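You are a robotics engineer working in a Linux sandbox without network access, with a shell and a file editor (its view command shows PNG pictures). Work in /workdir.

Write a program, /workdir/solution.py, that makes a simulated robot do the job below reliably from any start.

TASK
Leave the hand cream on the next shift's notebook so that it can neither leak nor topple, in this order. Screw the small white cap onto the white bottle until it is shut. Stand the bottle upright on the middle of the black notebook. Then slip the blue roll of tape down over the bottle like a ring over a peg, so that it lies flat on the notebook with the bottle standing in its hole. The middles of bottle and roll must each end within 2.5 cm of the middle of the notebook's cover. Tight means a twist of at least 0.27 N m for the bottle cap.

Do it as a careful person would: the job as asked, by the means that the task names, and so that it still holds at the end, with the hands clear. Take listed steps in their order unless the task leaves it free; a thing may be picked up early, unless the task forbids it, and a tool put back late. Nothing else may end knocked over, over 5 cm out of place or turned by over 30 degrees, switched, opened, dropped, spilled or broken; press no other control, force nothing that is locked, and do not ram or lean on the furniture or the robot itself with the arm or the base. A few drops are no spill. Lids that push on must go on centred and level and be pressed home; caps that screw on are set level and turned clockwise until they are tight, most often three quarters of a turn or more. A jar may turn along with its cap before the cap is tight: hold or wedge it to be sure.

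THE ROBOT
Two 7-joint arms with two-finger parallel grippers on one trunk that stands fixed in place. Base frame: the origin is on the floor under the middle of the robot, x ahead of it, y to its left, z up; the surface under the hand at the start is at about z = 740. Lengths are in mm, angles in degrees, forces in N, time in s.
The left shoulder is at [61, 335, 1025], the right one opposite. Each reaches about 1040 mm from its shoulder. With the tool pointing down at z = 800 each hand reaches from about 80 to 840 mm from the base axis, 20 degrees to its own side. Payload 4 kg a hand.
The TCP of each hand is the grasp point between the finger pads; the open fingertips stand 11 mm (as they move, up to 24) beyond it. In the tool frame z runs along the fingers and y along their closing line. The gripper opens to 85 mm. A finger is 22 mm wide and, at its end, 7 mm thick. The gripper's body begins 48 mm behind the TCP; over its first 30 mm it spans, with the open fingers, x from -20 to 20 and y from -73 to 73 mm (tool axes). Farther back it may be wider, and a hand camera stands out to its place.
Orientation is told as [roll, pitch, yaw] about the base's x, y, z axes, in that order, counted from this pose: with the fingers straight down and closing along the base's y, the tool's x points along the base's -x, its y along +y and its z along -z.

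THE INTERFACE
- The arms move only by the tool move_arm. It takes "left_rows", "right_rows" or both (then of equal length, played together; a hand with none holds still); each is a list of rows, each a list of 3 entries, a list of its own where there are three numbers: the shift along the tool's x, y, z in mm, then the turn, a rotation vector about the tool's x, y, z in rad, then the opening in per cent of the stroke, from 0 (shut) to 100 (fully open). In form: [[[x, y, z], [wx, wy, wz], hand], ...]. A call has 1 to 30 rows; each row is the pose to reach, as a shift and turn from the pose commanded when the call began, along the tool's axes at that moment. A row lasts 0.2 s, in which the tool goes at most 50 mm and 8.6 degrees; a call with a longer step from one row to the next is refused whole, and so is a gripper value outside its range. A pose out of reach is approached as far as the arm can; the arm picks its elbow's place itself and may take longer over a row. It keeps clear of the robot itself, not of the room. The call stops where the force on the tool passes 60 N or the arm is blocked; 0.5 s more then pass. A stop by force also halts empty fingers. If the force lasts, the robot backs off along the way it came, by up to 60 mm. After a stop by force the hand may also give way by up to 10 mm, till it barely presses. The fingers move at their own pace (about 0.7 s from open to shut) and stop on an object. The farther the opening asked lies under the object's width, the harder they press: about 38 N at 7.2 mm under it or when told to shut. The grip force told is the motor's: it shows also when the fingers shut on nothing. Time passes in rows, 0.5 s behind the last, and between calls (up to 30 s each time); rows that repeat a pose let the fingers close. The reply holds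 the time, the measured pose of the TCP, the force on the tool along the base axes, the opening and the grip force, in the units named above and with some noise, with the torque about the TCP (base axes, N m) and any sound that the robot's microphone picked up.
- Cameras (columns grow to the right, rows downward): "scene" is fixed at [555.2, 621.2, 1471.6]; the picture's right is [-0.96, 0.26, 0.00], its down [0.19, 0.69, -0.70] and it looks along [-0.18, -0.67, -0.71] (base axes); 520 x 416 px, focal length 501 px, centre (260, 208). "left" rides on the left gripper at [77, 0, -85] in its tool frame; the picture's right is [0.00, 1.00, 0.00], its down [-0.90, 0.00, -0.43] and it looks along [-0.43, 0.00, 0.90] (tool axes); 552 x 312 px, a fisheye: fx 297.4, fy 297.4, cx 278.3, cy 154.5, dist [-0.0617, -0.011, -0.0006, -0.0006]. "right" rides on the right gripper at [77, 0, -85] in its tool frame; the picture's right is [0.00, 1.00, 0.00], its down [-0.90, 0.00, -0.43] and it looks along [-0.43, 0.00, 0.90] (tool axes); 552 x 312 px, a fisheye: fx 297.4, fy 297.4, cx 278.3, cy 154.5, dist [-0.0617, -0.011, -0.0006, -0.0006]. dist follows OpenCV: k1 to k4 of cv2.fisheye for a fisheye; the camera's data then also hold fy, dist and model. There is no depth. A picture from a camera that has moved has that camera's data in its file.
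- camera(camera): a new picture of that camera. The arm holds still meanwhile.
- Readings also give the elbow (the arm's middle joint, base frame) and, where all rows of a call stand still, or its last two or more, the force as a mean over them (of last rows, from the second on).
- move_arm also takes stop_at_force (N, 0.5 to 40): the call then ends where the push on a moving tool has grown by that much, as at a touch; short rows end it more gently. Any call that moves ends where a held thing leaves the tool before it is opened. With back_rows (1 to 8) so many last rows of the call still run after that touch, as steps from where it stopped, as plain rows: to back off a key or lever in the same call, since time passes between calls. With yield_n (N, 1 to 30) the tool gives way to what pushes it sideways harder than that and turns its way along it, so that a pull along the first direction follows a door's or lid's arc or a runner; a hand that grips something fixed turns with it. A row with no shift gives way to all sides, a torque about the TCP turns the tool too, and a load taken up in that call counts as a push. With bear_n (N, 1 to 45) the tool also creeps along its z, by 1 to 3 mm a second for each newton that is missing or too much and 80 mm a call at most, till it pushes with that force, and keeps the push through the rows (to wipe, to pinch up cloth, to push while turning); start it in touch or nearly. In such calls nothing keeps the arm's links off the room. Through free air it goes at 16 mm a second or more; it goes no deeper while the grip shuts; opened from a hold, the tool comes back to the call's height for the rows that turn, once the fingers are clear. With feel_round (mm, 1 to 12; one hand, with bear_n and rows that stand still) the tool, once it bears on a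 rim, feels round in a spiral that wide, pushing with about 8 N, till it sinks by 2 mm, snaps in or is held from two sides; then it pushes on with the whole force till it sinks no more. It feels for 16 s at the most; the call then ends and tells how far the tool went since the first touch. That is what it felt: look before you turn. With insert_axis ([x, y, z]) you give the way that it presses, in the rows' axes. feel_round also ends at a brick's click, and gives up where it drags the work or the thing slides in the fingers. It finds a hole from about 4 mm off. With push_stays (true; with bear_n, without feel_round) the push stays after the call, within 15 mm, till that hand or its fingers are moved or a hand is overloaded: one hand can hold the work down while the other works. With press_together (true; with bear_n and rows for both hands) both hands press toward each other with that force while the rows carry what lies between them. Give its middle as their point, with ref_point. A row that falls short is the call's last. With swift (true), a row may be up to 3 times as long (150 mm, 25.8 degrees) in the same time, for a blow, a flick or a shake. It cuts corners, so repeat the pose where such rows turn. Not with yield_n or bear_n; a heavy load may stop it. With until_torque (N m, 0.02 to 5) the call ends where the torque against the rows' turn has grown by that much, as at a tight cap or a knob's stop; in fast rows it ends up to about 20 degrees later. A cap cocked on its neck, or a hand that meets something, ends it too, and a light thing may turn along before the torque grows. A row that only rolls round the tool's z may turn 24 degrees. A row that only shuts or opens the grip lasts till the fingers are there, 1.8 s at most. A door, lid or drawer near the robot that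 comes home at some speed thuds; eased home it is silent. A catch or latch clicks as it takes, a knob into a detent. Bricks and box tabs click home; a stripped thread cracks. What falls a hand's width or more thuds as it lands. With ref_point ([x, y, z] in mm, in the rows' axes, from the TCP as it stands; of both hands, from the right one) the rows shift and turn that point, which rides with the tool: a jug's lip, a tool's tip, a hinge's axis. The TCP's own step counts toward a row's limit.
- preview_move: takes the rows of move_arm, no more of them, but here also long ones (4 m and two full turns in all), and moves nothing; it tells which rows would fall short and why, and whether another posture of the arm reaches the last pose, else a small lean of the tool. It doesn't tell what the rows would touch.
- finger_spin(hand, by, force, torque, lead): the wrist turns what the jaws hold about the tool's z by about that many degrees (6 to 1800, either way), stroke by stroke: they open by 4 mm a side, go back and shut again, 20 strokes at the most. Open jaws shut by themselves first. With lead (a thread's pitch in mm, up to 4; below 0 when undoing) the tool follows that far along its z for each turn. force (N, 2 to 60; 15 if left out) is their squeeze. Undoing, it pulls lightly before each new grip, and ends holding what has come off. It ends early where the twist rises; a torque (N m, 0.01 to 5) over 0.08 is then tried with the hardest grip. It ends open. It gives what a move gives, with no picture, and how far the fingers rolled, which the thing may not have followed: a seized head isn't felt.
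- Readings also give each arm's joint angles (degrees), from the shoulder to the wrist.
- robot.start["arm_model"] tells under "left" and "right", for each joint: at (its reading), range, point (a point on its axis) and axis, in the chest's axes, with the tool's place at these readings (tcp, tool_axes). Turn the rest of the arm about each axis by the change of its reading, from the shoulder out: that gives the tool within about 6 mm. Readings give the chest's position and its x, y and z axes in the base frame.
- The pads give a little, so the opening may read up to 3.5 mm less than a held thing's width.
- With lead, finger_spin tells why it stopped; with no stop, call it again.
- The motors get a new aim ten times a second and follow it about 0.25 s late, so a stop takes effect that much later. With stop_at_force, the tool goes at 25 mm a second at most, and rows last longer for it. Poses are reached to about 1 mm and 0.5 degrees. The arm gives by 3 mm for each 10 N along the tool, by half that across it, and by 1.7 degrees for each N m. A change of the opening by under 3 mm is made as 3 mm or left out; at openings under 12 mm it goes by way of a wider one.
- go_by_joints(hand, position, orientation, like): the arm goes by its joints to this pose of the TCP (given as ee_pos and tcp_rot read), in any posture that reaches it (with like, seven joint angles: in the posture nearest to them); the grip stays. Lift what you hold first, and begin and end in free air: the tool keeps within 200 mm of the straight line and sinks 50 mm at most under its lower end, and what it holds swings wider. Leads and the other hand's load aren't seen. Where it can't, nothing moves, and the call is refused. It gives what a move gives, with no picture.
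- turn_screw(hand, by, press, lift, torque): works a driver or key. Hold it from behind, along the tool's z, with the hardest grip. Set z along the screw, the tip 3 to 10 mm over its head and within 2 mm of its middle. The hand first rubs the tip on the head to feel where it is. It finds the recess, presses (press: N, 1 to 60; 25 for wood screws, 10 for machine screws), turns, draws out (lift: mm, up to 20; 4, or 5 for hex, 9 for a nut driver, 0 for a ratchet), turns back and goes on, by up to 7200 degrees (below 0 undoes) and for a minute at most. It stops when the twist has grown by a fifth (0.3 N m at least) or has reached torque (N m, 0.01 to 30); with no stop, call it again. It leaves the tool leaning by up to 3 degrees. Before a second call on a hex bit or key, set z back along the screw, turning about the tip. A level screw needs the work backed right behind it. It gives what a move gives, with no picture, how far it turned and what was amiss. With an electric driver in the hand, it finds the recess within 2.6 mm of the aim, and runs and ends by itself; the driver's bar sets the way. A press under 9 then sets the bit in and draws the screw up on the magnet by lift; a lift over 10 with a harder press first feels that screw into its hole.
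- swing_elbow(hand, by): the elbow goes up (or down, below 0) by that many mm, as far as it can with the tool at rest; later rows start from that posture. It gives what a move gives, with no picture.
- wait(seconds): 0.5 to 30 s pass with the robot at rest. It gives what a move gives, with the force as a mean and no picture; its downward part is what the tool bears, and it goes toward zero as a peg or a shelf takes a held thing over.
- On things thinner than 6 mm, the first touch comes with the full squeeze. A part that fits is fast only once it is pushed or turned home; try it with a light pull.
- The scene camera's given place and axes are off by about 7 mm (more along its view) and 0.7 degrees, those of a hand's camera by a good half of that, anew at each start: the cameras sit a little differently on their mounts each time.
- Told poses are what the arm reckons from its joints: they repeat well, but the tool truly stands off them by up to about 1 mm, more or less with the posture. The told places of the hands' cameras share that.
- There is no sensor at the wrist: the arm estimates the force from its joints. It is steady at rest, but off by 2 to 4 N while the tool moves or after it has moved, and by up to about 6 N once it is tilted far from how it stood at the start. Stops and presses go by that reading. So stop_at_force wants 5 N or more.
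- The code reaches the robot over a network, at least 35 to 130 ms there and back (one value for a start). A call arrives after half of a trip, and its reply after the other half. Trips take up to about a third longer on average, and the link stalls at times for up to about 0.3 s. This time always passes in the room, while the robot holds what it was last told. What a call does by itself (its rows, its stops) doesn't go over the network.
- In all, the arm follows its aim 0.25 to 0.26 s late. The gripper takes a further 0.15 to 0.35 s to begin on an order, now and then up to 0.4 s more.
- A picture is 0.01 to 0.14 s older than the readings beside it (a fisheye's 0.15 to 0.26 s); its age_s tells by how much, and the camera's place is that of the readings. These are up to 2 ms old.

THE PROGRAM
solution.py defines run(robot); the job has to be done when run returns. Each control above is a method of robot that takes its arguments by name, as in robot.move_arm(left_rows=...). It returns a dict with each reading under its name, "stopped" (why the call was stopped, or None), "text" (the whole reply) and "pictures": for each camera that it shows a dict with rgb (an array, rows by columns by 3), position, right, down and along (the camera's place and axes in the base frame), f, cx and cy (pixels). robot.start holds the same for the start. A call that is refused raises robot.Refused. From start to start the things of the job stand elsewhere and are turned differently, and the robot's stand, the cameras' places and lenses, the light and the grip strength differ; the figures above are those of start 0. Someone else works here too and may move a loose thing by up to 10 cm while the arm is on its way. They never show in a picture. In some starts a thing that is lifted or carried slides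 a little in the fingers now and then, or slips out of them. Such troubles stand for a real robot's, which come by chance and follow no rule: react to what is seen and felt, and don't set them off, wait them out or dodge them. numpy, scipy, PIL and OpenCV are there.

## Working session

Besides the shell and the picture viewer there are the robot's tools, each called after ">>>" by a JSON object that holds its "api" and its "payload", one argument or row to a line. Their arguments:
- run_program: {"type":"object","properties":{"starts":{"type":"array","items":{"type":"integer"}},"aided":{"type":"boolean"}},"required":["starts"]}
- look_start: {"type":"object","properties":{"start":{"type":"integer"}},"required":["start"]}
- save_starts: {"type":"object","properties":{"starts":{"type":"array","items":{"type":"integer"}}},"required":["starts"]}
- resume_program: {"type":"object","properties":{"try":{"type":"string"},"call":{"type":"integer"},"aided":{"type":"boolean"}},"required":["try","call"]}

Start 0 reads:
time: 0.0
left_ee_pos: [533.6, 101.5, 1022.2]
left_tcp_rot: [0.0, -0.1, -0.1]
left_wrist_force: [0.0, 0.0, 0.0]
left_moment: [0.0, 0.0, 0.0]
left_finger_gap: 85.3
left_grasp_force: 0.0
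left_joint angles: [8.6, 34.5, -32.2, 68.2, 17.8, 82.0, 141.4]
left_elbow: [294.1, 301.1, 1373.1]
right_ee_pos: [468.9, -338.8, 1047.3]
right_tcp_rot: [0.0, 0.0, 0.2]
right_wrist_force: [0.0, 0.0, 0.0]
right_moment: [0.0, 0.0, 0.0]
right_finger_gap: 85.3
right_grasp_force: 0.0
right_joint angles: [-48.0, 33.0, -77.7, 88.1, 32.3, 85.0, 149.6]
right_elbow: [202.1, -503.1, 1381.0]
chest position: [-0.2, -0.2, 1024.7]
chest axes: [[1.0, 0.0, 0.0], [0.0, 1.0, 0.0], [0.0, 0.0, 1.0]]
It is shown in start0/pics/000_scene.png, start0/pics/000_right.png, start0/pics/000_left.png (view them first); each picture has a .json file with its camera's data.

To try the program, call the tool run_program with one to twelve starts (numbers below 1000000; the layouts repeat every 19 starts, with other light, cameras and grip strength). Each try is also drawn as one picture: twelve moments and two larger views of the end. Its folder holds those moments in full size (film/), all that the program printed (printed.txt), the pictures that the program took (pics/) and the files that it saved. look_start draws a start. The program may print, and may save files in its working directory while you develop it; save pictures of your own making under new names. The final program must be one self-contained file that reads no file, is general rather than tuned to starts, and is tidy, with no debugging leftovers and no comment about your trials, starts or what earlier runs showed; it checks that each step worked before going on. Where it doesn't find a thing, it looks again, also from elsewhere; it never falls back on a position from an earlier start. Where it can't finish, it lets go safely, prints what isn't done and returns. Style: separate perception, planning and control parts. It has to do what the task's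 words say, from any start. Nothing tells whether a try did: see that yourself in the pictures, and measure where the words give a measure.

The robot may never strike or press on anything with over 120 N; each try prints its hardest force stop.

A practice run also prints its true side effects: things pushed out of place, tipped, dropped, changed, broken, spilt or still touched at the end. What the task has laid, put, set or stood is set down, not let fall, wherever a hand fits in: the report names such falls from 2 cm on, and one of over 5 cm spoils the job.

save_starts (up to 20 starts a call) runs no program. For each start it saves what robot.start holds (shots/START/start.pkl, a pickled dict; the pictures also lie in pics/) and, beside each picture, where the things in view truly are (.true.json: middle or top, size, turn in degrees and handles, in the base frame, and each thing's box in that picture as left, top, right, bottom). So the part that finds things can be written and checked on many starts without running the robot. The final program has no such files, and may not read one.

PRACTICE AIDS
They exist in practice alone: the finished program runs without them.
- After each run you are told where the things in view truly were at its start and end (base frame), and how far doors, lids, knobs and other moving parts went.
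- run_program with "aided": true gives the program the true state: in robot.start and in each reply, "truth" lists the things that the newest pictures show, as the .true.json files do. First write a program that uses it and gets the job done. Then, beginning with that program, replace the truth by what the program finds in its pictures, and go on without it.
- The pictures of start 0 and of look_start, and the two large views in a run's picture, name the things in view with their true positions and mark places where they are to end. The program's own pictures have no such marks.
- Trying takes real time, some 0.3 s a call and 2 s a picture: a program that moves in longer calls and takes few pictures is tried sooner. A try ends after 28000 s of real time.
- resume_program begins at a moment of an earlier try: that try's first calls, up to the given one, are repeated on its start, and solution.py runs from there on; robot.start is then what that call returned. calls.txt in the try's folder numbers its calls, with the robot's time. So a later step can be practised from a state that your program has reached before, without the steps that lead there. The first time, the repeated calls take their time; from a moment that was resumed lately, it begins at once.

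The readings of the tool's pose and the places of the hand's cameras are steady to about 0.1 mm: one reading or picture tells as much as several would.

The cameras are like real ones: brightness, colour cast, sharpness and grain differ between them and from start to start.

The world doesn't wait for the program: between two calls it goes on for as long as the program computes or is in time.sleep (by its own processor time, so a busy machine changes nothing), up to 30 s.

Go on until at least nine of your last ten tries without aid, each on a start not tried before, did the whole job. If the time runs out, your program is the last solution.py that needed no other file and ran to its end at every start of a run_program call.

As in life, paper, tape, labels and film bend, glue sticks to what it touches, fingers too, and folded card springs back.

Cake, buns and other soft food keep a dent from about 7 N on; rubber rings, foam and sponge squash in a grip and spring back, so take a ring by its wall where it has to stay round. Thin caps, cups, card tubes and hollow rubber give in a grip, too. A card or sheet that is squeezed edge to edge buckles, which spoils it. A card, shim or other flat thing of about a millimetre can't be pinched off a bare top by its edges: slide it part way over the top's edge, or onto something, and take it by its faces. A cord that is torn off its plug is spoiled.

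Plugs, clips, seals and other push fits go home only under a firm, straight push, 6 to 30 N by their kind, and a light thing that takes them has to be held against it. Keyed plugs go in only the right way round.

```bash
cd /workdir; ls -laR . | head -50; cat start0/pics/*.json; nproc; python3 -c "import cv2, scipy, numpy; print(cv2.__version__, scipy.__version__, numpy.__version__)"; python3 --version
```

```text
.:
total 16
drwxr-xr-x  4 agent agent 4096 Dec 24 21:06 .
drwxr-xr-x 22 root  root  4096 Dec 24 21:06 ..
drwxr-xr-x  2 agent agent 4096 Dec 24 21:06 pics
drwxr-xr-x  3 agent agent 4096 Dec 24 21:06 start0

./pics:
total 8
drwxr-xr-x 2 agent agent 4096 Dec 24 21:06 .
drwxr-xr-x 4 agent agent 4096 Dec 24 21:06 ..

./start0:
total 12
drwxr-xr-x 3 agent agent 4096 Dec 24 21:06 .
drwxr-xr-x 4 agent agent 4096 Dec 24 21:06 ..
drwxr-xr-x 2 agent agent 4096 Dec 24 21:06 pics

./start0/pics:
total 672
drwxr-xr-x 2 agent agent   4096 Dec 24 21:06 .
drwxr-xr-x 3 agent agent   4096 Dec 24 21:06 ..
-rw-r--r-- 1 agent agent    272 Jan  1  1970 000_left.json
-rw-r--r-- 1 agent agent 205081 Jan  1  1970 000_left.png
-rw-r--r-- 1 agent agent    273 Jan  1  1970 000_right.json
-rw-r--r-- 1 agent agent 202980 Jan  1  1970 000_right.png
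-rw-r--r-- 1 agent agent    195 Jan  1  1970 000_scene.json
-rw-r--r-- 1 agent agent 250112 Jan  1  1970 000_scene.png
{"position": [456.6, 102.5, 1106.5], "right": [0.0019, 1.0, 0.0002], "down": [0.9015, -0.0018, 0.4328], "along": [0.4328, -0.0006, -0.9015], "f": 297.4, "cx": 278.3, "cy": 154.5, "fy": 297.4, "dist": [-0.0617, -0.011, -0.0006, -0.0006], "model": "fisheye", "age_s": 0.174}{"position": [391.2, -338.1, 1131.4], "right": [-0.0025, 1.0, -0.0003], "down": [0.9022, 0.0024, 0.4313], "along": [0.4313, 0.0009, -0.9022], "f": 297.4, "cx": 278.3, "cy": 154.5, "fy": 297.4, "dist": [-0.0617, -0.011, -0.0006, -0.0006], "model": "fisheye", "age_s": 0.167}{"position": [555.2, 621.2, 1471.6], "right": [-0.9645, 0.2642, 0.0], "down": [0.1887, 0.689, -0.6998], "along": [-0.1849, -0.6749, -0.7144], "f": 501.3, "cx": 260.0, "cy": 208.0, "age_s": 0.097}2
4.12.0 1.16.1 2.3.5
Python 3.13.15
```

View /workdir/start0/pics/000_scene.png

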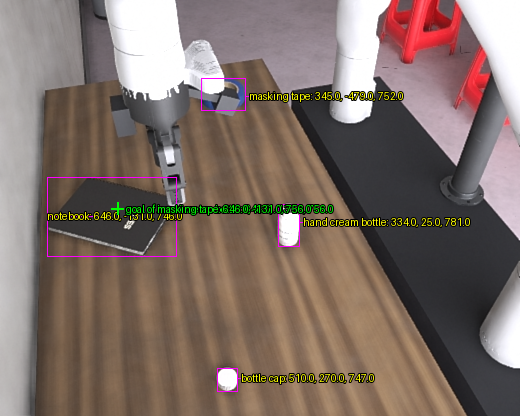

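View /workdir/start0/pics/000_right.png

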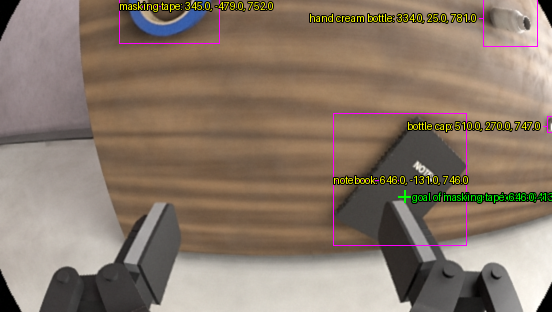

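View /workdir/start0/pics/000_left.png

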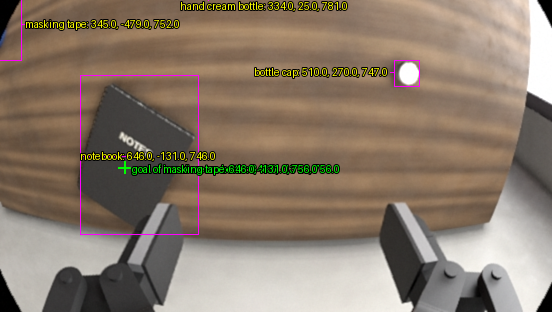

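>>> {"api": "save_starts", "payload": {
  "starts": [0,1,2,3,4,5,6,7,8,9,10,11,12,13,14,15,16,17,18]
}}

```text
shots/0: start.pkl, pics/000_scene.true.json, pics/000_right.true.json, pics/000_left.true.json
shots/1: start.pkl, pics/000_scene.true.json, pics/000_right.true.json, pics/000_left.true.json
shots/2: start.pkl, pics/000_scene.true.json, pics/000_right.true.json, pics/000_left.true.json
shots/3: start.pkl, pics/000_scene.true.json, pics/000_right.true.json, pics/000_left.true.json
shots/4: start.pkl, pics/000_scene.true.json, pics/000_right.true.json, pics/000_left.true.json
shots/5: start.pkl, pics/000_scene.true.json, pics/000_right.true.json, pics/000_left.true.json
shots/6: start.pkl, pics/000_scene.true.json, pics/000_right.true.json, pics/000_left.true.json
shots/7: start.pkl, pics/000_scene.true.json, pics/000_right.true.json, pics/000_left.true.json
shots/8: start.pkl, pics/000_scene.true.json, pics/000_right.true.json, pics/000_left.true.json
shots/9: start.pkl, pics/000_scene.true.json, pics/000_right.true.json, pics/000_left.true.json
shots/10: start.pkl, pics/000_scene.true.json, pics/000_right.true.json, pics/000_left.true.json
shots/11: start.pkl, pics/000_scene.true.json, pics/000_right.true.json, pics/000_left.true.json
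shots/12: start.pkl, pics/000_scene.true.json, pics/000_right.true.json, pics/000_left.true.json
shots/13: start.pkl, pics/000_scene.true.json, pics/000_right.true.json, pics/000_left.true.json
shots/14: start.pkl, pics/000_scene.true.json, pics/000_right.true.json, pics/000_left.true.json
shots/15: start.pkl, pics/000_scene.true.json, pics/000_right.true.json, pics/000_left.true.json
shots/16: start.pkl, pics/000_scene.true.json, pics/000_right.true.json, pics/000_left.true.json
shots/17: start.pkl, pics/000_scene.true.json, pics/000_right.true.json, pics/000_left.true.json
shots/18: start.pkl, pics/000_scene.true.json, pics/000_right.true.json, pics/000_left.true.json
```

```bash
cd /workdir; ls shots/0 shots/0/pics; for f in shots/0/pics/*.true.json; do echo $f; cat $f; echo; done; python3 -c "
import pickle
d=pickle.load(open('shots/0/start.pkl','rb'))
for k,v in d.items():
    if k=='pictures':
        for c,p in v.items(): print(c,{a:(b if a!='rgb' else b.shape) for a,b in p.items()})
    else: print(k,':',v)
"
```

```text
shots/0:
pics
start.pkl

shots/0/pics:
000_left.json
000_left.png
000_left.true.json
000_right.json
000_right.png
000_right.true.json
000_scene.json
000_scene.png
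000_scene.true.json
shots/0/pics/000_left.true.json
{"time_s": 0.0, "things": [{"name": "hand cream bottle", "centre": [334.0, 25.0, 781.0], "size": [38.0, 38.0, 83.0], "yaw": 133.0, "tilt": 0, "foot_top_z": [740.0, 823.0], "box": [180, -95, 237, -46]}, {"name": "notebook", "centre": [646.0, -131.0, 746.0], "size": [155.0, 210.0, 13.0], "yaw": 56.0, "tilt": 0, "foot_top_z": [740.0, 753.0], "box": [80, 75, 198, 234]}, {"name": "masking tape", "centre": [345.0, -479.0, 752.0], "size": [112.0, 112.0, 25.0], "yaw": -162.0, "tilt": 0, "foot_top_z": [740.0, 765.0], "box": [-14, -9, 21, 60]}, {"name": "bottle cap", "centre": [510.0, 270.0, 747.0], "size": [30.0, 30.0, 14.0], "yaw": 90.0, "tilt": 0, "foot_top_z": [740.0, 754.0], "box": [394, 60, 419, 86]}]}
shots/0/pics/000_right.true.json
{"time_s": 0.0, "things": [{"name": "hand cream bottle", "centre": [334.0, 25.0, 781.0], "size": [38.0, 38.0, 83.0], "yaw": 133.0, "tilt": 0, "foot_top_z": [740.0, 823.0], "box": [483, -6, 537, 46]}, {"name": "notebook", "centre": [646.0, -131.0, 746.0], "size": [155.0, 210.0, 13.0], "yaw": 56.0, "tilt": 0, "foot_top_z": [740.0, 753.0], "box": [333, 113, 466, 245]}, {"name": "masking tape", "centre": [345.0, -479.0, 752.0], "size": [112.0, 112.0, 25.0], "yaw": -162.0, "tilt": 0, "foot_top_z": [740.0, 765.0], "box": [119, -51, 219, 43]}, {"name": "bottle cap", "centre": [510.0, 270.0, 747.0], "size": [30.0, 30.0, 14.0], "yaw": 90.0, "tilt": 0, "foot_top_z": [740.0, 754.0], "box": [547, 116, 557, 132]}]}
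shots/0/pics/000_scene.true.json
{"time_s": 0.0, "things": [{"name": "hand cream bottle", "centre": [334.0, 25.0, 781.0], "size": [38.0, 38.0, 83.0], "yaw": 133.0, "tilt": 0, "foot_top_z": [740.0, 823.0], "box": [278, 204, 299, 246]}, {"name": "notebook", "centre": [646.0, -131.0, 746.0], "size": [155.0, 210.0, 13.0], "yaw": 56.0, "tilt": 0, "foot_top_z": [740.0, 753.0], "box": [47, 177, 176, 256]}, {"name": "masking tape", "centre": [345.0, -479.0, 752.0], "size": [112.0, 112.0, 25.0], "yaw": -162.0, "tilt": 0, "foot_top_z": [740.0, 765.0], "box": [201, 78, 245, 110]}, {"name": "bottle cap", "centre": [510.0, 270.0, 747.0], "size": [30.0, 30.0, 14.0], "yaw": 90.0, "tilt": 0, "foot_top_z": [740.0, 754.0], "box": [217, 368, 237, 391]}]}
stopped : None
text : time: 0.0
left_ee_pos: [533.6, 101.5, 1022.2]
left_tcp_rot: [0.0, -0.1, -0.1]
left_wrist_force: [0.0, 0.0, 0.0]
left_moment: [0.0, 0.0, 0.0]
left_finger_gap: 85.3
left_grasp_force: 0.0
left_joint angles: [8.6, 34.5, -32.2, 68.2, 17.8, 82.0, 141.4]
left_elbow: [294.1, 301.1, 1373.1]
right_ee_pos: [468.9, -338.8, 1047.3]
right_tcp_rot: [0.0, 0.0, 0.2]
right_wrist_force: [0.0, 0.0, 0.0]
right_moment: [0.0, 0.0, 0.0]
right_finger_gap: 85.3
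right_grasp_force: 0.0
right_joint angles: [-48.0, 33.0, -77.7, 88.1, 32.3, 85.0, 149.6]
right_elbow: [202.1, -503.1, 1381.0]
chest position: [-0.2, -0.2, 1024.7]
chest axes: [[1.0, 0.0, 0.0], [0.0, 1.0, 0.0], [0.0, 0.0, 1.0]]
time : 0.0
left_ee_pos : [533.6, 101.5, 1022.2]
left_tcp_rot : [0.0, -0.1, -0.1]
left_wrist_force : [0.0, 0.0, 0.0]
left_moment : [0.0, 0.0, 0.0]
left_finger_gap : 85.3
left_grasp_force : 0.0
left_joint angles : [8.6, 34.5, -32.2, 68.2, 17.8, 82.0, 141.4]
left_elbow : [294.1, 301.1, 1373.1]
right_ee_pos : [468.9, -338.8, 1047.3]
right_tcp_rot : [0.0, 0.0, 0.2]
right_wrist_force : [0.0, 0.0, 0.0]
right_moment : [0.0, 0.0, 0.0]
right_finger_gap : 85.3
right_grasp_force : 0.0
right_joint angles : [-48.0, 33.0, -77.7, 88.1, 32.3, 85.0, 149.6]
right_elbow : [202.1, -503.1, 1381.0]
chest position : [-0.2, -0.2, 1024.7]
chest axes : [[1.0, 0.0, 0.0], [0.0, 1.0, 0.0], [0.0, 0.0, 1.0]]
scene {'position': array([ 555.2,  621.2, 1471.6]), 'right': array([-0.9645,  0.2642,  0.    ]), 'down': array([ 0.1887,  0.689 , -0.6998]), 'along': array([-0.1849, -0.6749, -0.7144]), 'f': 501.3, 'cx': 260.0, 'cy': 208.0, 'age_s': 0.097, 'rgb': (416, 520, 3)}
right {'position': array([ 391.2, -338.1, 1131.4]), 'right': array([-2.5e-03,  1.0e+00, -3.0e-04]), 'down': array([0.9022, 0.0024, 0.4313]), 'along': array([ 4.313e-01,  9.000e-04, -9.022e-01]), 'f': 297.4, 'cx': 278.3, 'cy': 154.5, 'fy': 297.4, 'dist': array([-0.0617, -0.011 , -0.0006, -0.0006]), 'model': 'fisheye', 'age_s': 0.167, 'rgb': (312, 552, 3)}
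left {'position': array([ 456.6,  102.5, 1106.5]), 'right': array([1.9e-03, 1.0e+00, 2.0e-04]), 'down': array([ 0.9015, -0.0018,  0.4328]), 'along': array([ 4.328e-01, -6.000e-04, -9.015e-01]), 'f': 297.4, 'cx': 278.3, 'cy': 154.5, 'fy': 297.4, 'dist': array([-0.0617, -0.011 , -0.0006, -0.0006]), 'model': 'fisheye', 'age_s': 0.174, 'rgb': (312, 552, 3)}
arm_model : {'left': {'at': [8.63, 34.52, -32.21, 68.16, 17.8, 82.0, 141.45], 'range': [[-175.0, 175.0], [-126.0, 126.0], [-175.0, 175.0], [2.0, 145.0], [-175.0, 175.0], [-117.0, 117.0], [-175.0, 175.0]], 'point': [[60.0, 330.0, -128.4], [60.8, 335.3, 0.0], [179.6, 323.7, 173.3], [293.9, 300.9, 348.6], [451.7, 167.2, 321.7], [533.5, 101.6, 307.0], [533.6, 101.6, 139.5]], 'axis': [[0.0, 0.0, -1.0], [0.15, 0.9887, 0.0], [0.5602, -0.085, 0.824], [0.5612, 0.7706, -0.302], [0.774, -0.6179, -0.1386], [0.624, 0.7814, 0.0007], [0.0009, 0.0002, -1.0]], 'slides': [False, False, False, False, False, False, False], 'tcp': [533.7, 101.6, -2.5], 'tool_axes': [[-1.0, 0.001, -0.0009], [0.001, 1.0, 0.0002], [0.0009, 0.0002, -1.0]]}, 'right': {'at': [-47.96, 33.01, -77.69, 88.08, 32.28, 84.99, 149.58], 'range': [[-175.0, 175.0], [-126.0, 126.0], [-175.0, 175.0], [2.0, 145.0], [-175.0, 175.0], [-117.0, 117.0], [-175.0, 175.0]], 'point': [[60.0, -330.0, -128.4], [56.0, -333.6, 0.0], [128.0, -423.0, 176.4], [202.3, -503.3, 356.2], [378.4, -392.7, 341.3], [469.1, -338.8, 332.0], [468.9, -338.7, 164.5]], 'axis': [[0.0, 0.0, 1.0], [0.7427, 0.6696, 0.0], [-0.3648, 0.4046, -0.8386], [-0.3903, 0.7512, 0.5323], [-0.8571, -0.5076, 0.0879], [-0.5095, 0.8604, 0.0004], [0.0007, 0.0, 1.0]], 'slides': [False, False, False, False, False, False, False], 'tcp': [468.8, -338.7, 22.5], 'tool_axes': [[-1.0, -0.0037, 0.0007], [-0.0037, 1.0, 0.0], [-0.0007, 0.0,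 -1.0]]}}
```

```bash
cd /workdir; cat > tools_list.py <<'E'
import json,pickle,glob,numpy as np
from PIL import Image
for s in range(19):
    T={}
    for f in glob.glob(f'shots/{s}/pics/*.true.json'):
        for t in json.load(open(f))['things']: T[t['name']]=t
    d=pickle.load(open(f'shots/{s}/start.pkl','rb'))
    print(s,'L',d['left_ee_pos'],'R',d['right_ee_pos'],'cam',d['pictures']['scene']['position'],d['pictures']['scene']['f'],d['pictures']['left']['f'], d['chest position'])
    for n,t in sorted(T.items()): print('    ',n,t['centre'],t['size'],t['yaw'],t['tilt'],t['foot_top_z'])
for k,rng in enumerate([range(0,9),range(9,19)]):
    W=Image.new('RGB',(520*4,416*3))
    for i,s in enumerate(rng):
        W.paste(Image.open(f'shots/{s}/pics/000_scene.png'),(520*(i%4),416*(i//4)))
    W.save(f'/tmp/sc{k}.png')
E
python3 tools_list.py
```

```text
0 L [533.6, 101.5, 1022.2] R [468.9, -338.8, 1047.3] cam [ 555.2  621.2 1471.6] 501.3 297.4 [-0.2, -0.2, 1024.7]
     bottle cap [510.0, 270.0, 747.0] [30.0, 30.0, 14.0] 90.0 0 [740.0, 754.0]
     hand cream bottle [334.0, 25.0, 781.0] [38.0, 38.0, 83.0] 133.0 0 [740.0, 823.0]
     masking tape [345.0, -479.0, 752.0] [112.0, 112.0, 25.0] -162.0 0 [740.0, 765.0]
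     notebook [646.0, -131.0, 746.0] [155.0, 210.0, 13.0] 56.0 0 [740.0, 753.0]
1 L [428.1, 167.8, 1083.7] R [471.0, -271.3, 1067.9] cam [ 201.9  646.9 1540. ] 571.5 297.4 [0.0, -0.0, 1024.7]
     bottle cap [560.0, 220.0, 747.0] [30.0, 30.0, 14.0] 90.0 0 [740.0, 754.0]
     hand cream bottle [309.0, 143.0, 781.0] [38.0, 38.0, 83.0] -124.0 0 [740.0, 823.0]
     masking tape [363.0, -224.0, 752.0] [112.0, 112.0, 25.0] 162.0 0 [740.0, 765.0]
     notebook [684.0, -209.0, 746.0] [155.0, 210.0, 13.0] -131.0 0 [740.0, 753.0]
2 L [505.4, 445.8, 1061.3] R [375.4, -26.4, 1104.9] cam [ -61.4  571.  1463.7] 482.6 297.4 [0.0, -0.0, 1025.0]
     bottle cap [510.0, 320.0, 747.0] [30.0, 30.0, 14.0] 90.0 0 [740.0, 754.0]
     hand cream bottle [362.0, 358.0, 781.0] [38.0, 38.0, 83.0] 48.0 0 [740.0, 823.0]
     masking tape [403.0, -449.0, 752.0] [112.0, 112.0, 25.0] -95.0 0 [740.0, 765.0]
     notebook [645.0, 110.0, 746.0] [155.0, 210.0, 13.0] 71.0 0 [740.0, 753.0]
3 L [504.1, 202.8, 1001.7] R [420.5, -185.3, 1106.0] cam [  519.4 -1050.5  1845.3] 512.4 297.4 [-0.1, -0.0, 1024.8]
     bottle cap [510.0, 220.0, 747.0] [30.0, 30.0, 14.0] 90.0 0 [740.0, 754.0]
     hand cream bottle [462.0, 147.0, 781.0] [38.0, 38.0, 83.0] -89.0 0 [740.0, 823.0]
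     masking tape [452.0, -526.0, 752.0] [112.0, 112.0, 25.0] 156.0 0 [740.0, 765.0]
     notebook [576.0, -96.0, 746.0] [155.0, 210.0, 13.0] -122.0 0 [740.0, 753.0]
4 L [497.5, 219.5, 1017.9] R [436.7, -141.8, 1090.0] cam [ 673.2 -672.3 1416.5] 457.7 297.4 [0.0, 0.1, 1024.9]
     bottle cap [510.0, 270.0, 747.0] [30.0, 30.0, 14.0] 90.0 0 [740.0, 754.0]
     hand cream bottle [501.0, 98.0, 781.0] [38.0, 38.0, 83.0] 55.0 0 [740.0, 823.0]
     masking tape [522.0, -245.0, 752.0] [112.0, 112.0, 25.0] 25.0 0 [740.0, 765.0]
     notebook [682.0, 80.0, 746.0] [155.0, 210.0, 13.0] 9.0 0 [740.0, 753.0]
5 L [509.9, 186.6, 1008.0] R [427.6, -169.1, 1097.7] cam [  33.6  372.7 1530.7] 506.2 297.4 [0.0, 0.1, 1024.8]
     bottle cap [510.0, 270.0, 747.0] [30.0, 30.0, 14.0] 90.0 0 [740.0, 754.0]
     hand cream bottle [594.0, 236.0, 781.0] [38.0, 38.0, 83.0] -138.0 0 [740.0, 823.0]
     masking tape [282.0, -300.0, 752.0] [112.0, 112.0, 25.0] -6.0 0 [740.0, 765.0]
     notebook [456.0, -220.0, 746.0] [155.0, 210.0, 13.0] 8.0 0 [740.0, 753.0]
6 L [513.0, 179.7, 1015.2] R [485.2, -246.2, 1036.9] cam [  222.3 -1122.4  1518.6] 571.5 297.4 [-0.3, 0.0, 1024.8]
     bottle cap [560.0, 220.0, 747.0] [30.0, 30.0, 14.0] 90.0 0 [740.0, 754.0]
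     hand cream bottle [475.0, -14.0, 781.0] [38.0, 38.0, 83.0] -89.0 0 [740.0, 823.0]
     masking tape [632.0, -363.0, 752.0] [112.0, 112.0, 25.0] 58.0 0 [740.0, 765.0]
     notebook [693.0, -170.0, 746.0] [155.0, 210.0, 13.0] 99.0 0 [740.0, 753.0]
7 L [487.5, 319.7, 1045.1] R [506.8, -196.6, 1040.9] cam [ 562.9 -722.6 1571.9] 394.7 297.4 [-0.1, 0.1, 1024.6]
     bottle cap [560.0, 320.0, 747.0] [30.0, 30.0, 14.0] 90.0 0 [740.0, 754.0]
     hand cream bottle [722.0, 257.0, 781.0] [38.0, 38.0, 83.0] 110.0 0 [740.0, 823.0]
     masking tape [701.0, -358.0, 752.0] [112.0, 112.0, 25.0] 128.0 0 [740.0, 765.0]
     notebook [541.0, -43.0, 746.0] [155.0, 210.0, 13.0] -133.0 0 [740.0, 753.0]
8 L [411.3, 205.8, 1102.1] R [439.2, -136.4, 1065.4] cam [ 170.8  680.9 1343.5] 571.5 297.4 [0.1, 0.1, 1024.7]
     bottle cap [510.0, 270.0, 747.0] [30.0, 30.0, 14.0] 90.0 0 [740.0, 754.0]
     hand cream bottle [474.0, -51.0, 781.0] [38.0, 38.0, 83.0] -3.0 0 [740.0, 823.0]
     masking tape [245.0, -209.0, 752.0] [112.0, 112.0, 25.0] -164.0 0 [740.0, 765.0]
     notebook [677.0, 98.0, 746.0] [155.0, 210.0, 13.0] 146.0 0 [740.0, 753.0]
9 L [433.1, 154.2, 1063.1] R [511.3, -182.8, 1023.2] cam [ 509.6  682.1 1443.8] 571.5 297.4 [-0.1, -0.1, 1024.8]
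     bottle cap [510.0, 270.0, 747.0] [30.0, 30.0, 14.0] 90.0 0 [740.0, 754.0]
     hand cream bottle [459.0, 190.0, 781.0] [38.0, 38.0, 83.0] 99.0 0 [740.0, 823.0]
     masking tape [643.0, -383.0, 752.0] [112.0, 112.0, 25.0] -43.0 0 [740.0, 765.0]
     notebook [483.0, -123.0, 746.0] [155.0, 210.0, 13.0] 132.0 0 [740.0, 753.0]
10 L [431.0, 160.5, 1083.7] R [393.7, -236.7, 1105.6] cam [  66.9 -770.4 1435.3] 450.7 297.4 [-0.1, -0.1, 1024.8]
     bottle cap [510.0, 220.0, 747.0] [30.0, 30.0, 14.0] 90.0 0 [740.0, 754.0]
     hand cream bottle [288.0, 132.0, 781.0] [38.0, 38.0, 83.0] -25.0 0 [740.0, 823.0]
     masking tape [333.0, -299.0, 752.0] [112.0, 112.0, 25.0] -131.0 0 [740.0, 765.0]
     notebook [628.0, -217.0, 746.0] [155.0, 210.0, 13.0] 27.0 0 [740.0, 753.0]
11 L [479.4, 256.0, 1032.0] R [435.1, -146.9, 1103.4] cam [ 154.1 -836.5 1465.9] 520.9 297.4 [-0.1, 0.1, 1024.9]
     bottle cap [510.0, 220.0, 747.0] [30.0, 30.0, 14.0] 90.0 0 [740.0, 754.0]
     hand cream bottle [583.0, 300.0, 781.0] [38.0, 38.0, 83.0] 71.0 0 [740.0, 823.0]
     masking tape [515.0, -425.0, 752.0] [112.0, 112.0, 25.0] -101.0 0 [740.0, 765.0]
     notebook [329.0, -18.0, 746.0] [155.0, 210.0, 13.0] 38.0 0 [740.0, 753.0]
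12 L [477.7, 259.0, 1068.0] R [439.3, -137.1, 1095.5] cam [ 454.2 -792.  1482.7] 461.0 297.4 [0.0, -0.1, 1024.9]
     bottle cap [510.0, 270.0, 747.0] [30.0, 30.0, 14.0] 90.0 0 [740.0, 754.0]
     hand cream bottle [467.0, 354.0, 781.0] [38.0, 38.0, 83.0] 118.0 0 [740.0, 823.0]
     masking tape [674.0, -350.0, 752.0] [112.0, 112.0, 25.0] 164.0 0 [740.0, 765.0]
     notebook [566.0, 2.0, 746.0] [155.0, 210.0, 13.0] 102.0 0 [740.0, 753.0]
13 L [502.1, 207.8, 1041.4] R [524.9, -140.0, 1024.3] cam [ 409.8  663.9 1943.3] 571.5 297.4 [0.1, 0.0, 1024.9]
     bottle cap [510.0, 320.0, 747.0] [30.0, 30.0, 14.0] 90.0 0 [740.0, 754.0]
     hand cream bottle [635.0, 149.0, 781.0] [38.0, 38.0, 83.0] 79.0 0 [740.0, 823.0]
     masking tape [459.0, -341.0, 752.0] [112.0, 112.0, 25.0] -87.0 0 [740.0, 765.0]
     notebook [646.0, -21.0, 746.0] [155.0, 210.0, 13.0] -78.0 0 [740.0, 753.0]
14 L [446.0, 310.5, 1057.4] R [454.5, -68.7, 1090.8] cam [ 277.8  655.  1521.6] 504.7 297.4 [0.0, -0.1, 1024.7]
     bottle cap [510.0, 320.0, 747.0] [30.0, 30.0, 14.0] 90.0 0 [740.0, 754.0]
     hand cream bottle [624.0, 337.0, 781.0] [38.0, 38.0, 83.0] -98.0 0 [740.0, 823.0]
     masking tape [471.0, -274.0, 752.0] [112.0, 112.0, 25.0] -8.0 0 [740.0, 765.0]
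     notebook [395.0, -10.0, 746.0] [155.0, 210.0, 13.0] -109.0 0 [740.0, 753.0]
15 L [548.8, 351.3, 1007.8] R [447.6, -104.9, 1107.9] cam [ 151.5 -804.2 1505.6] 492.4 297.4 [-0.1, -0.0, 1024.6]
     bottle cap [560.0, 320.0, 747.0] [30.0, 30.0, 14.0] 90.0 0 [740.0, 754.0]
     hand cream bottle [369.0, 365.0, 781.0] [38.0, 38.0, 83.0] -120.0 0 [740.0, 823.0]
     masking tape [525.0, -410.0, 752.0] [112.0, 112.0, 25.0] 48.0 0 [740.0, 765.0]
     notebook [461.0, -15.0, 746.0] [155.0, 210.0, 13.0] -117.0 0 [740.0, 753.0]
16 L [465.8, 280.6, 1032.8] R [425.9, -173.4, 1102.7] cam [  653.1 -1109.2  1657.1] 556.8 297.4 [-0.1, 0.1, 1024.8]
     bottle cap [510.0, 320.0, 747.0] [30.0, 30.0, 14.0] 90.0 0 [740.0, 754.0]
     hand cream bottle [547.0, 223.0, 781.0] [38.0, 38.0, 83.0] 4.0 0 [740.0, 823.0]
     masking tape [428.0, -436.0, 752.0] [112.0, 112.0, 25.0] 41.0 0 [740.0, 765.0]
     notebook [550.0, -72.0, 746.0] [155.0, 210.0, 13.0] -19.0 0 [740.0, 753.0]
17 L [419.3, 189.4, 1084.6] R [444.2, -119.0, 1051.9] cam [ 627.6  491.2 1647.1] 571.5 297.4 [-0.0, 0.0, 1024.7]
     bottle cap [560.0, 320.0, 747.0] [30.0, 30.0, 14.0] 90.0 0 [740.0, 754.0]
     hand cream bottle [555.0, 148.0, 781.0] [38.0, 38.0, 83.0] 56.0 0 [740.0, 823.0]
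     masking tape [682.0, -333.0, 752.0] [112.0, 112.0, 25.0] 153.0 0 [740.0, 765.0]
     notebook [650.0, -17.0, 746.0] [155.0, 210.0, 13.0] 51.0 0 [740.0, 753.0]
18 L [464.1, 282.6, 1059.7] R [515.8, -171.0, 1012.0] cam [-111.8  458.3 1623.2] 571.5 297.4 [-0.2, 0.2, 1024.7]
     bottle cap [510.0, 220.0, 747.0] [30.0, 30.0, 14.0] 90.0 0 [740.0, 754.0]
     hand cream bottle [210.0, 80.0, 781.0] [38.0, 38.0, 83.0] 63.0 0 [740.0, 823.0]
     masking tape [573.0, -358.0, 752.0] [112.0, 112.0, 25.0] 51.0 0 [740.0, 765.0]
     notebook [428.0, 49.0, 746.0] [155.0, 210.0, 13.0] 71.0 0 [740.0, 753.0]
```

View /tmp/sc0.png

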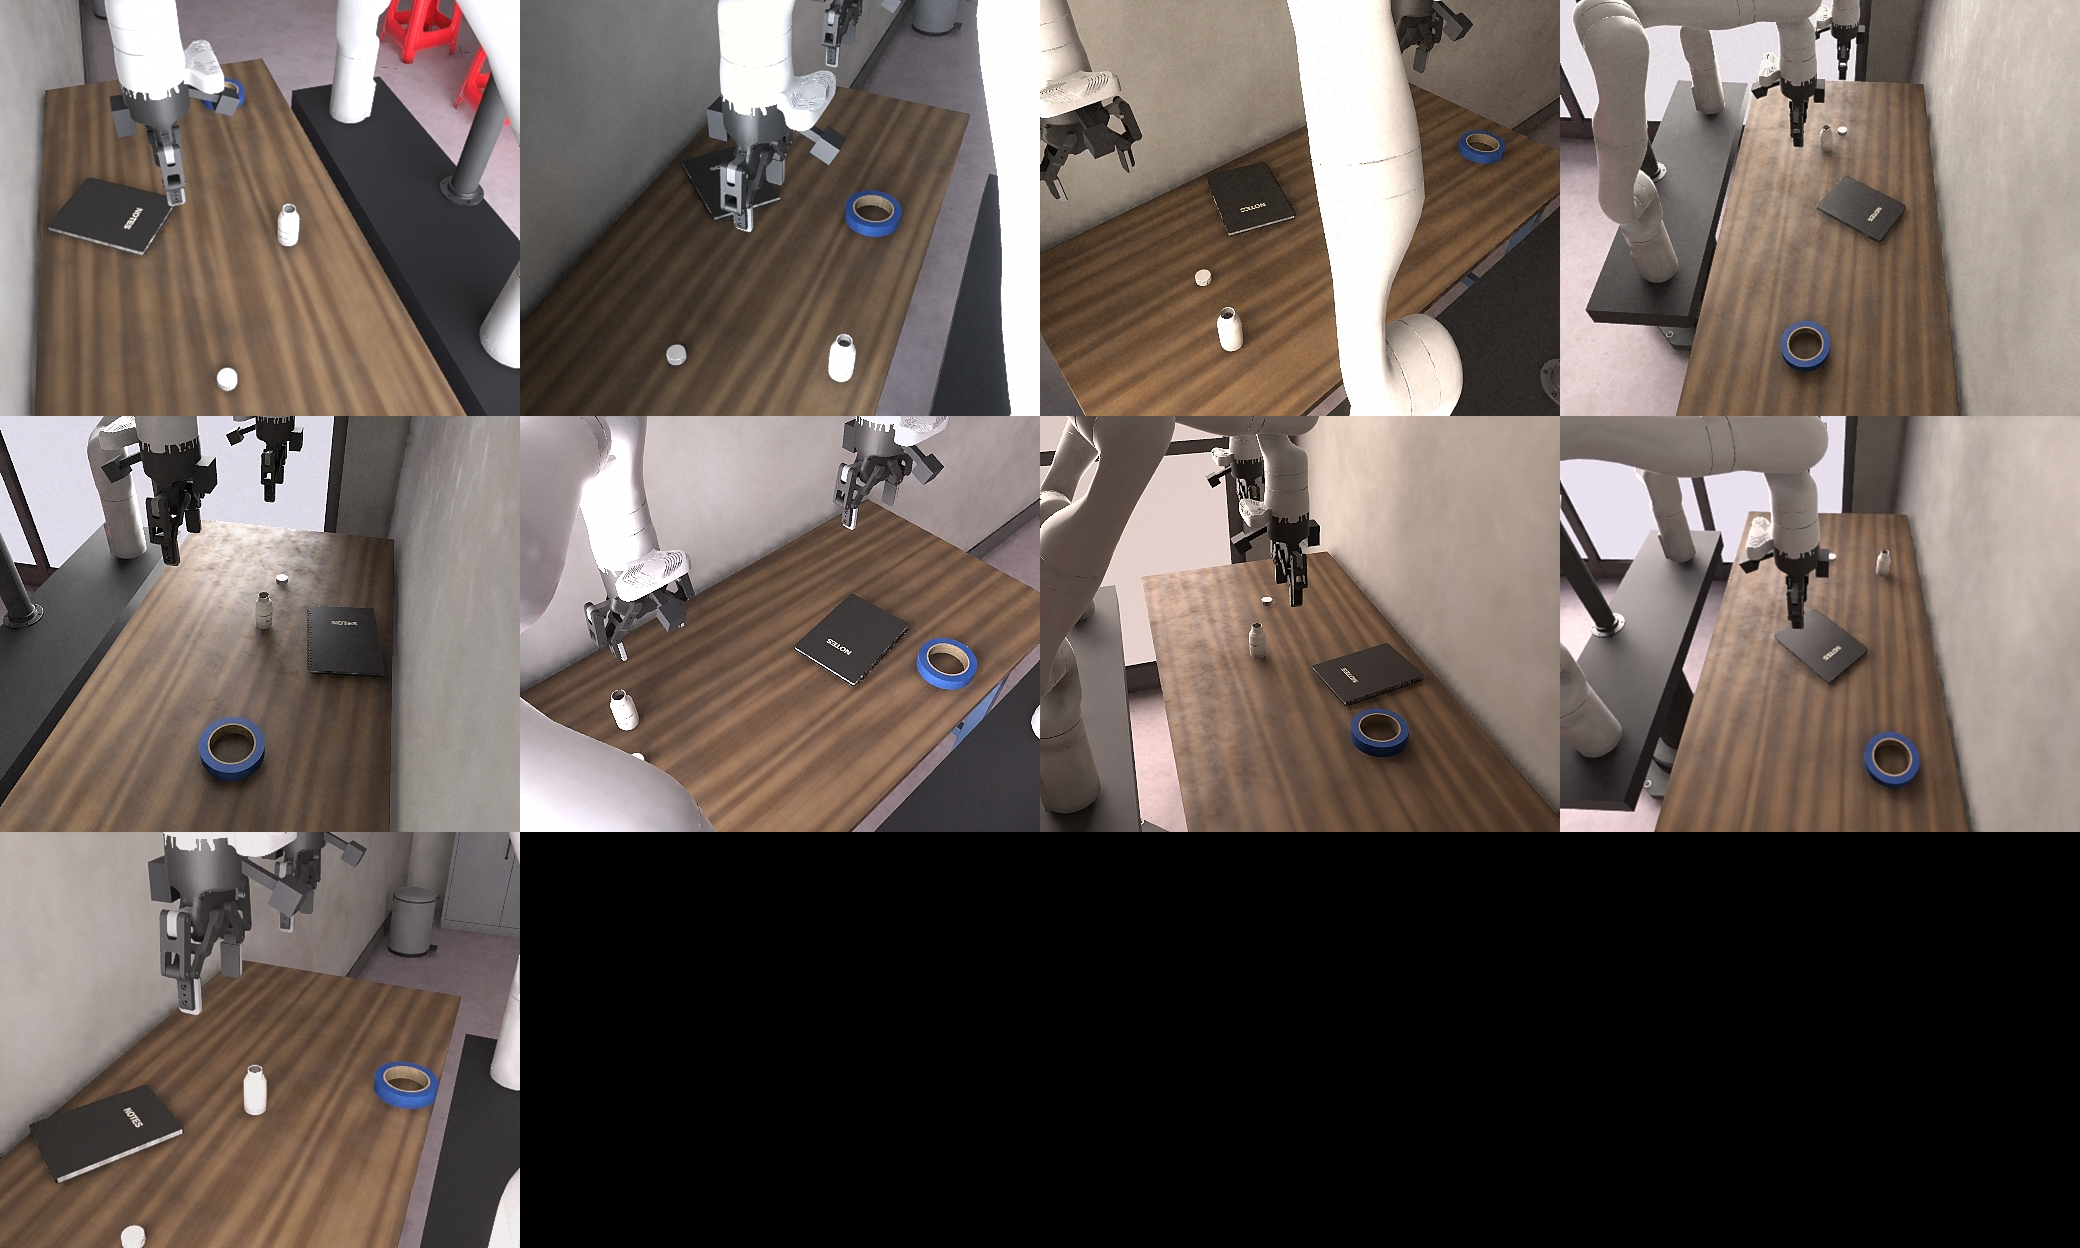

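View /tmp/sc1.png

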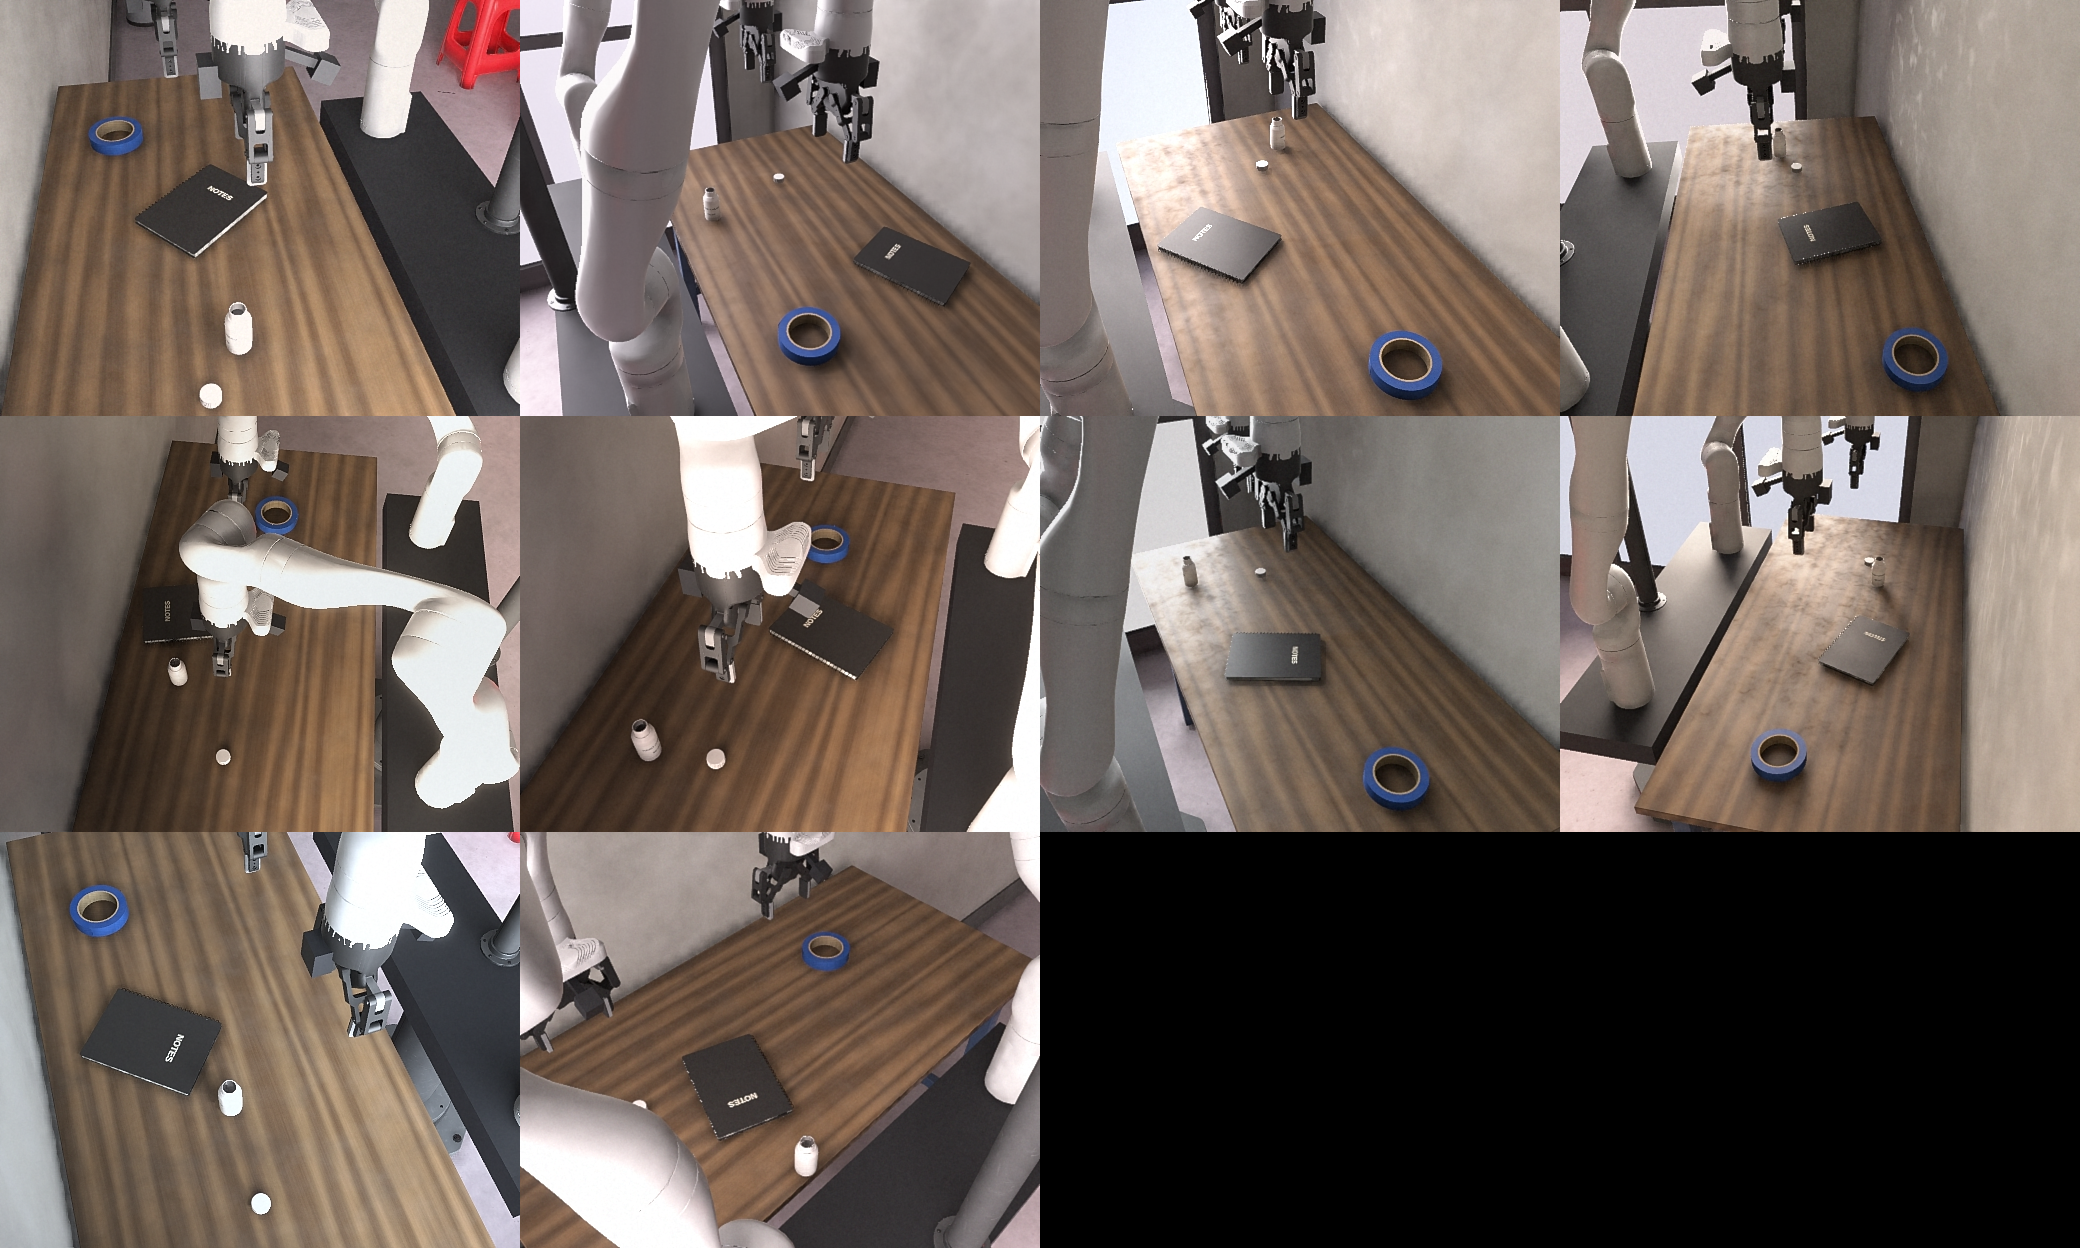

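```bash
cd /workdir; python3 -c "
from PIL import Image
W=Image.new('RGB',(552*4,312*5))
for i in range(10):
    s=[0,1,2,3,4,6,7,11,13,18][i]
    W.paste(Image.open(f'shots/{s}/pics/000_right.png'),(552*((2*i)%4),312*(i//2)))
    W.paste(Image.open(f'shots/{s}/pics/000_left.png'),(552*((2*i+1)%4),312*(i//2)))
W.save('/tmp/h.png')
"
```

```text
(no output)
```

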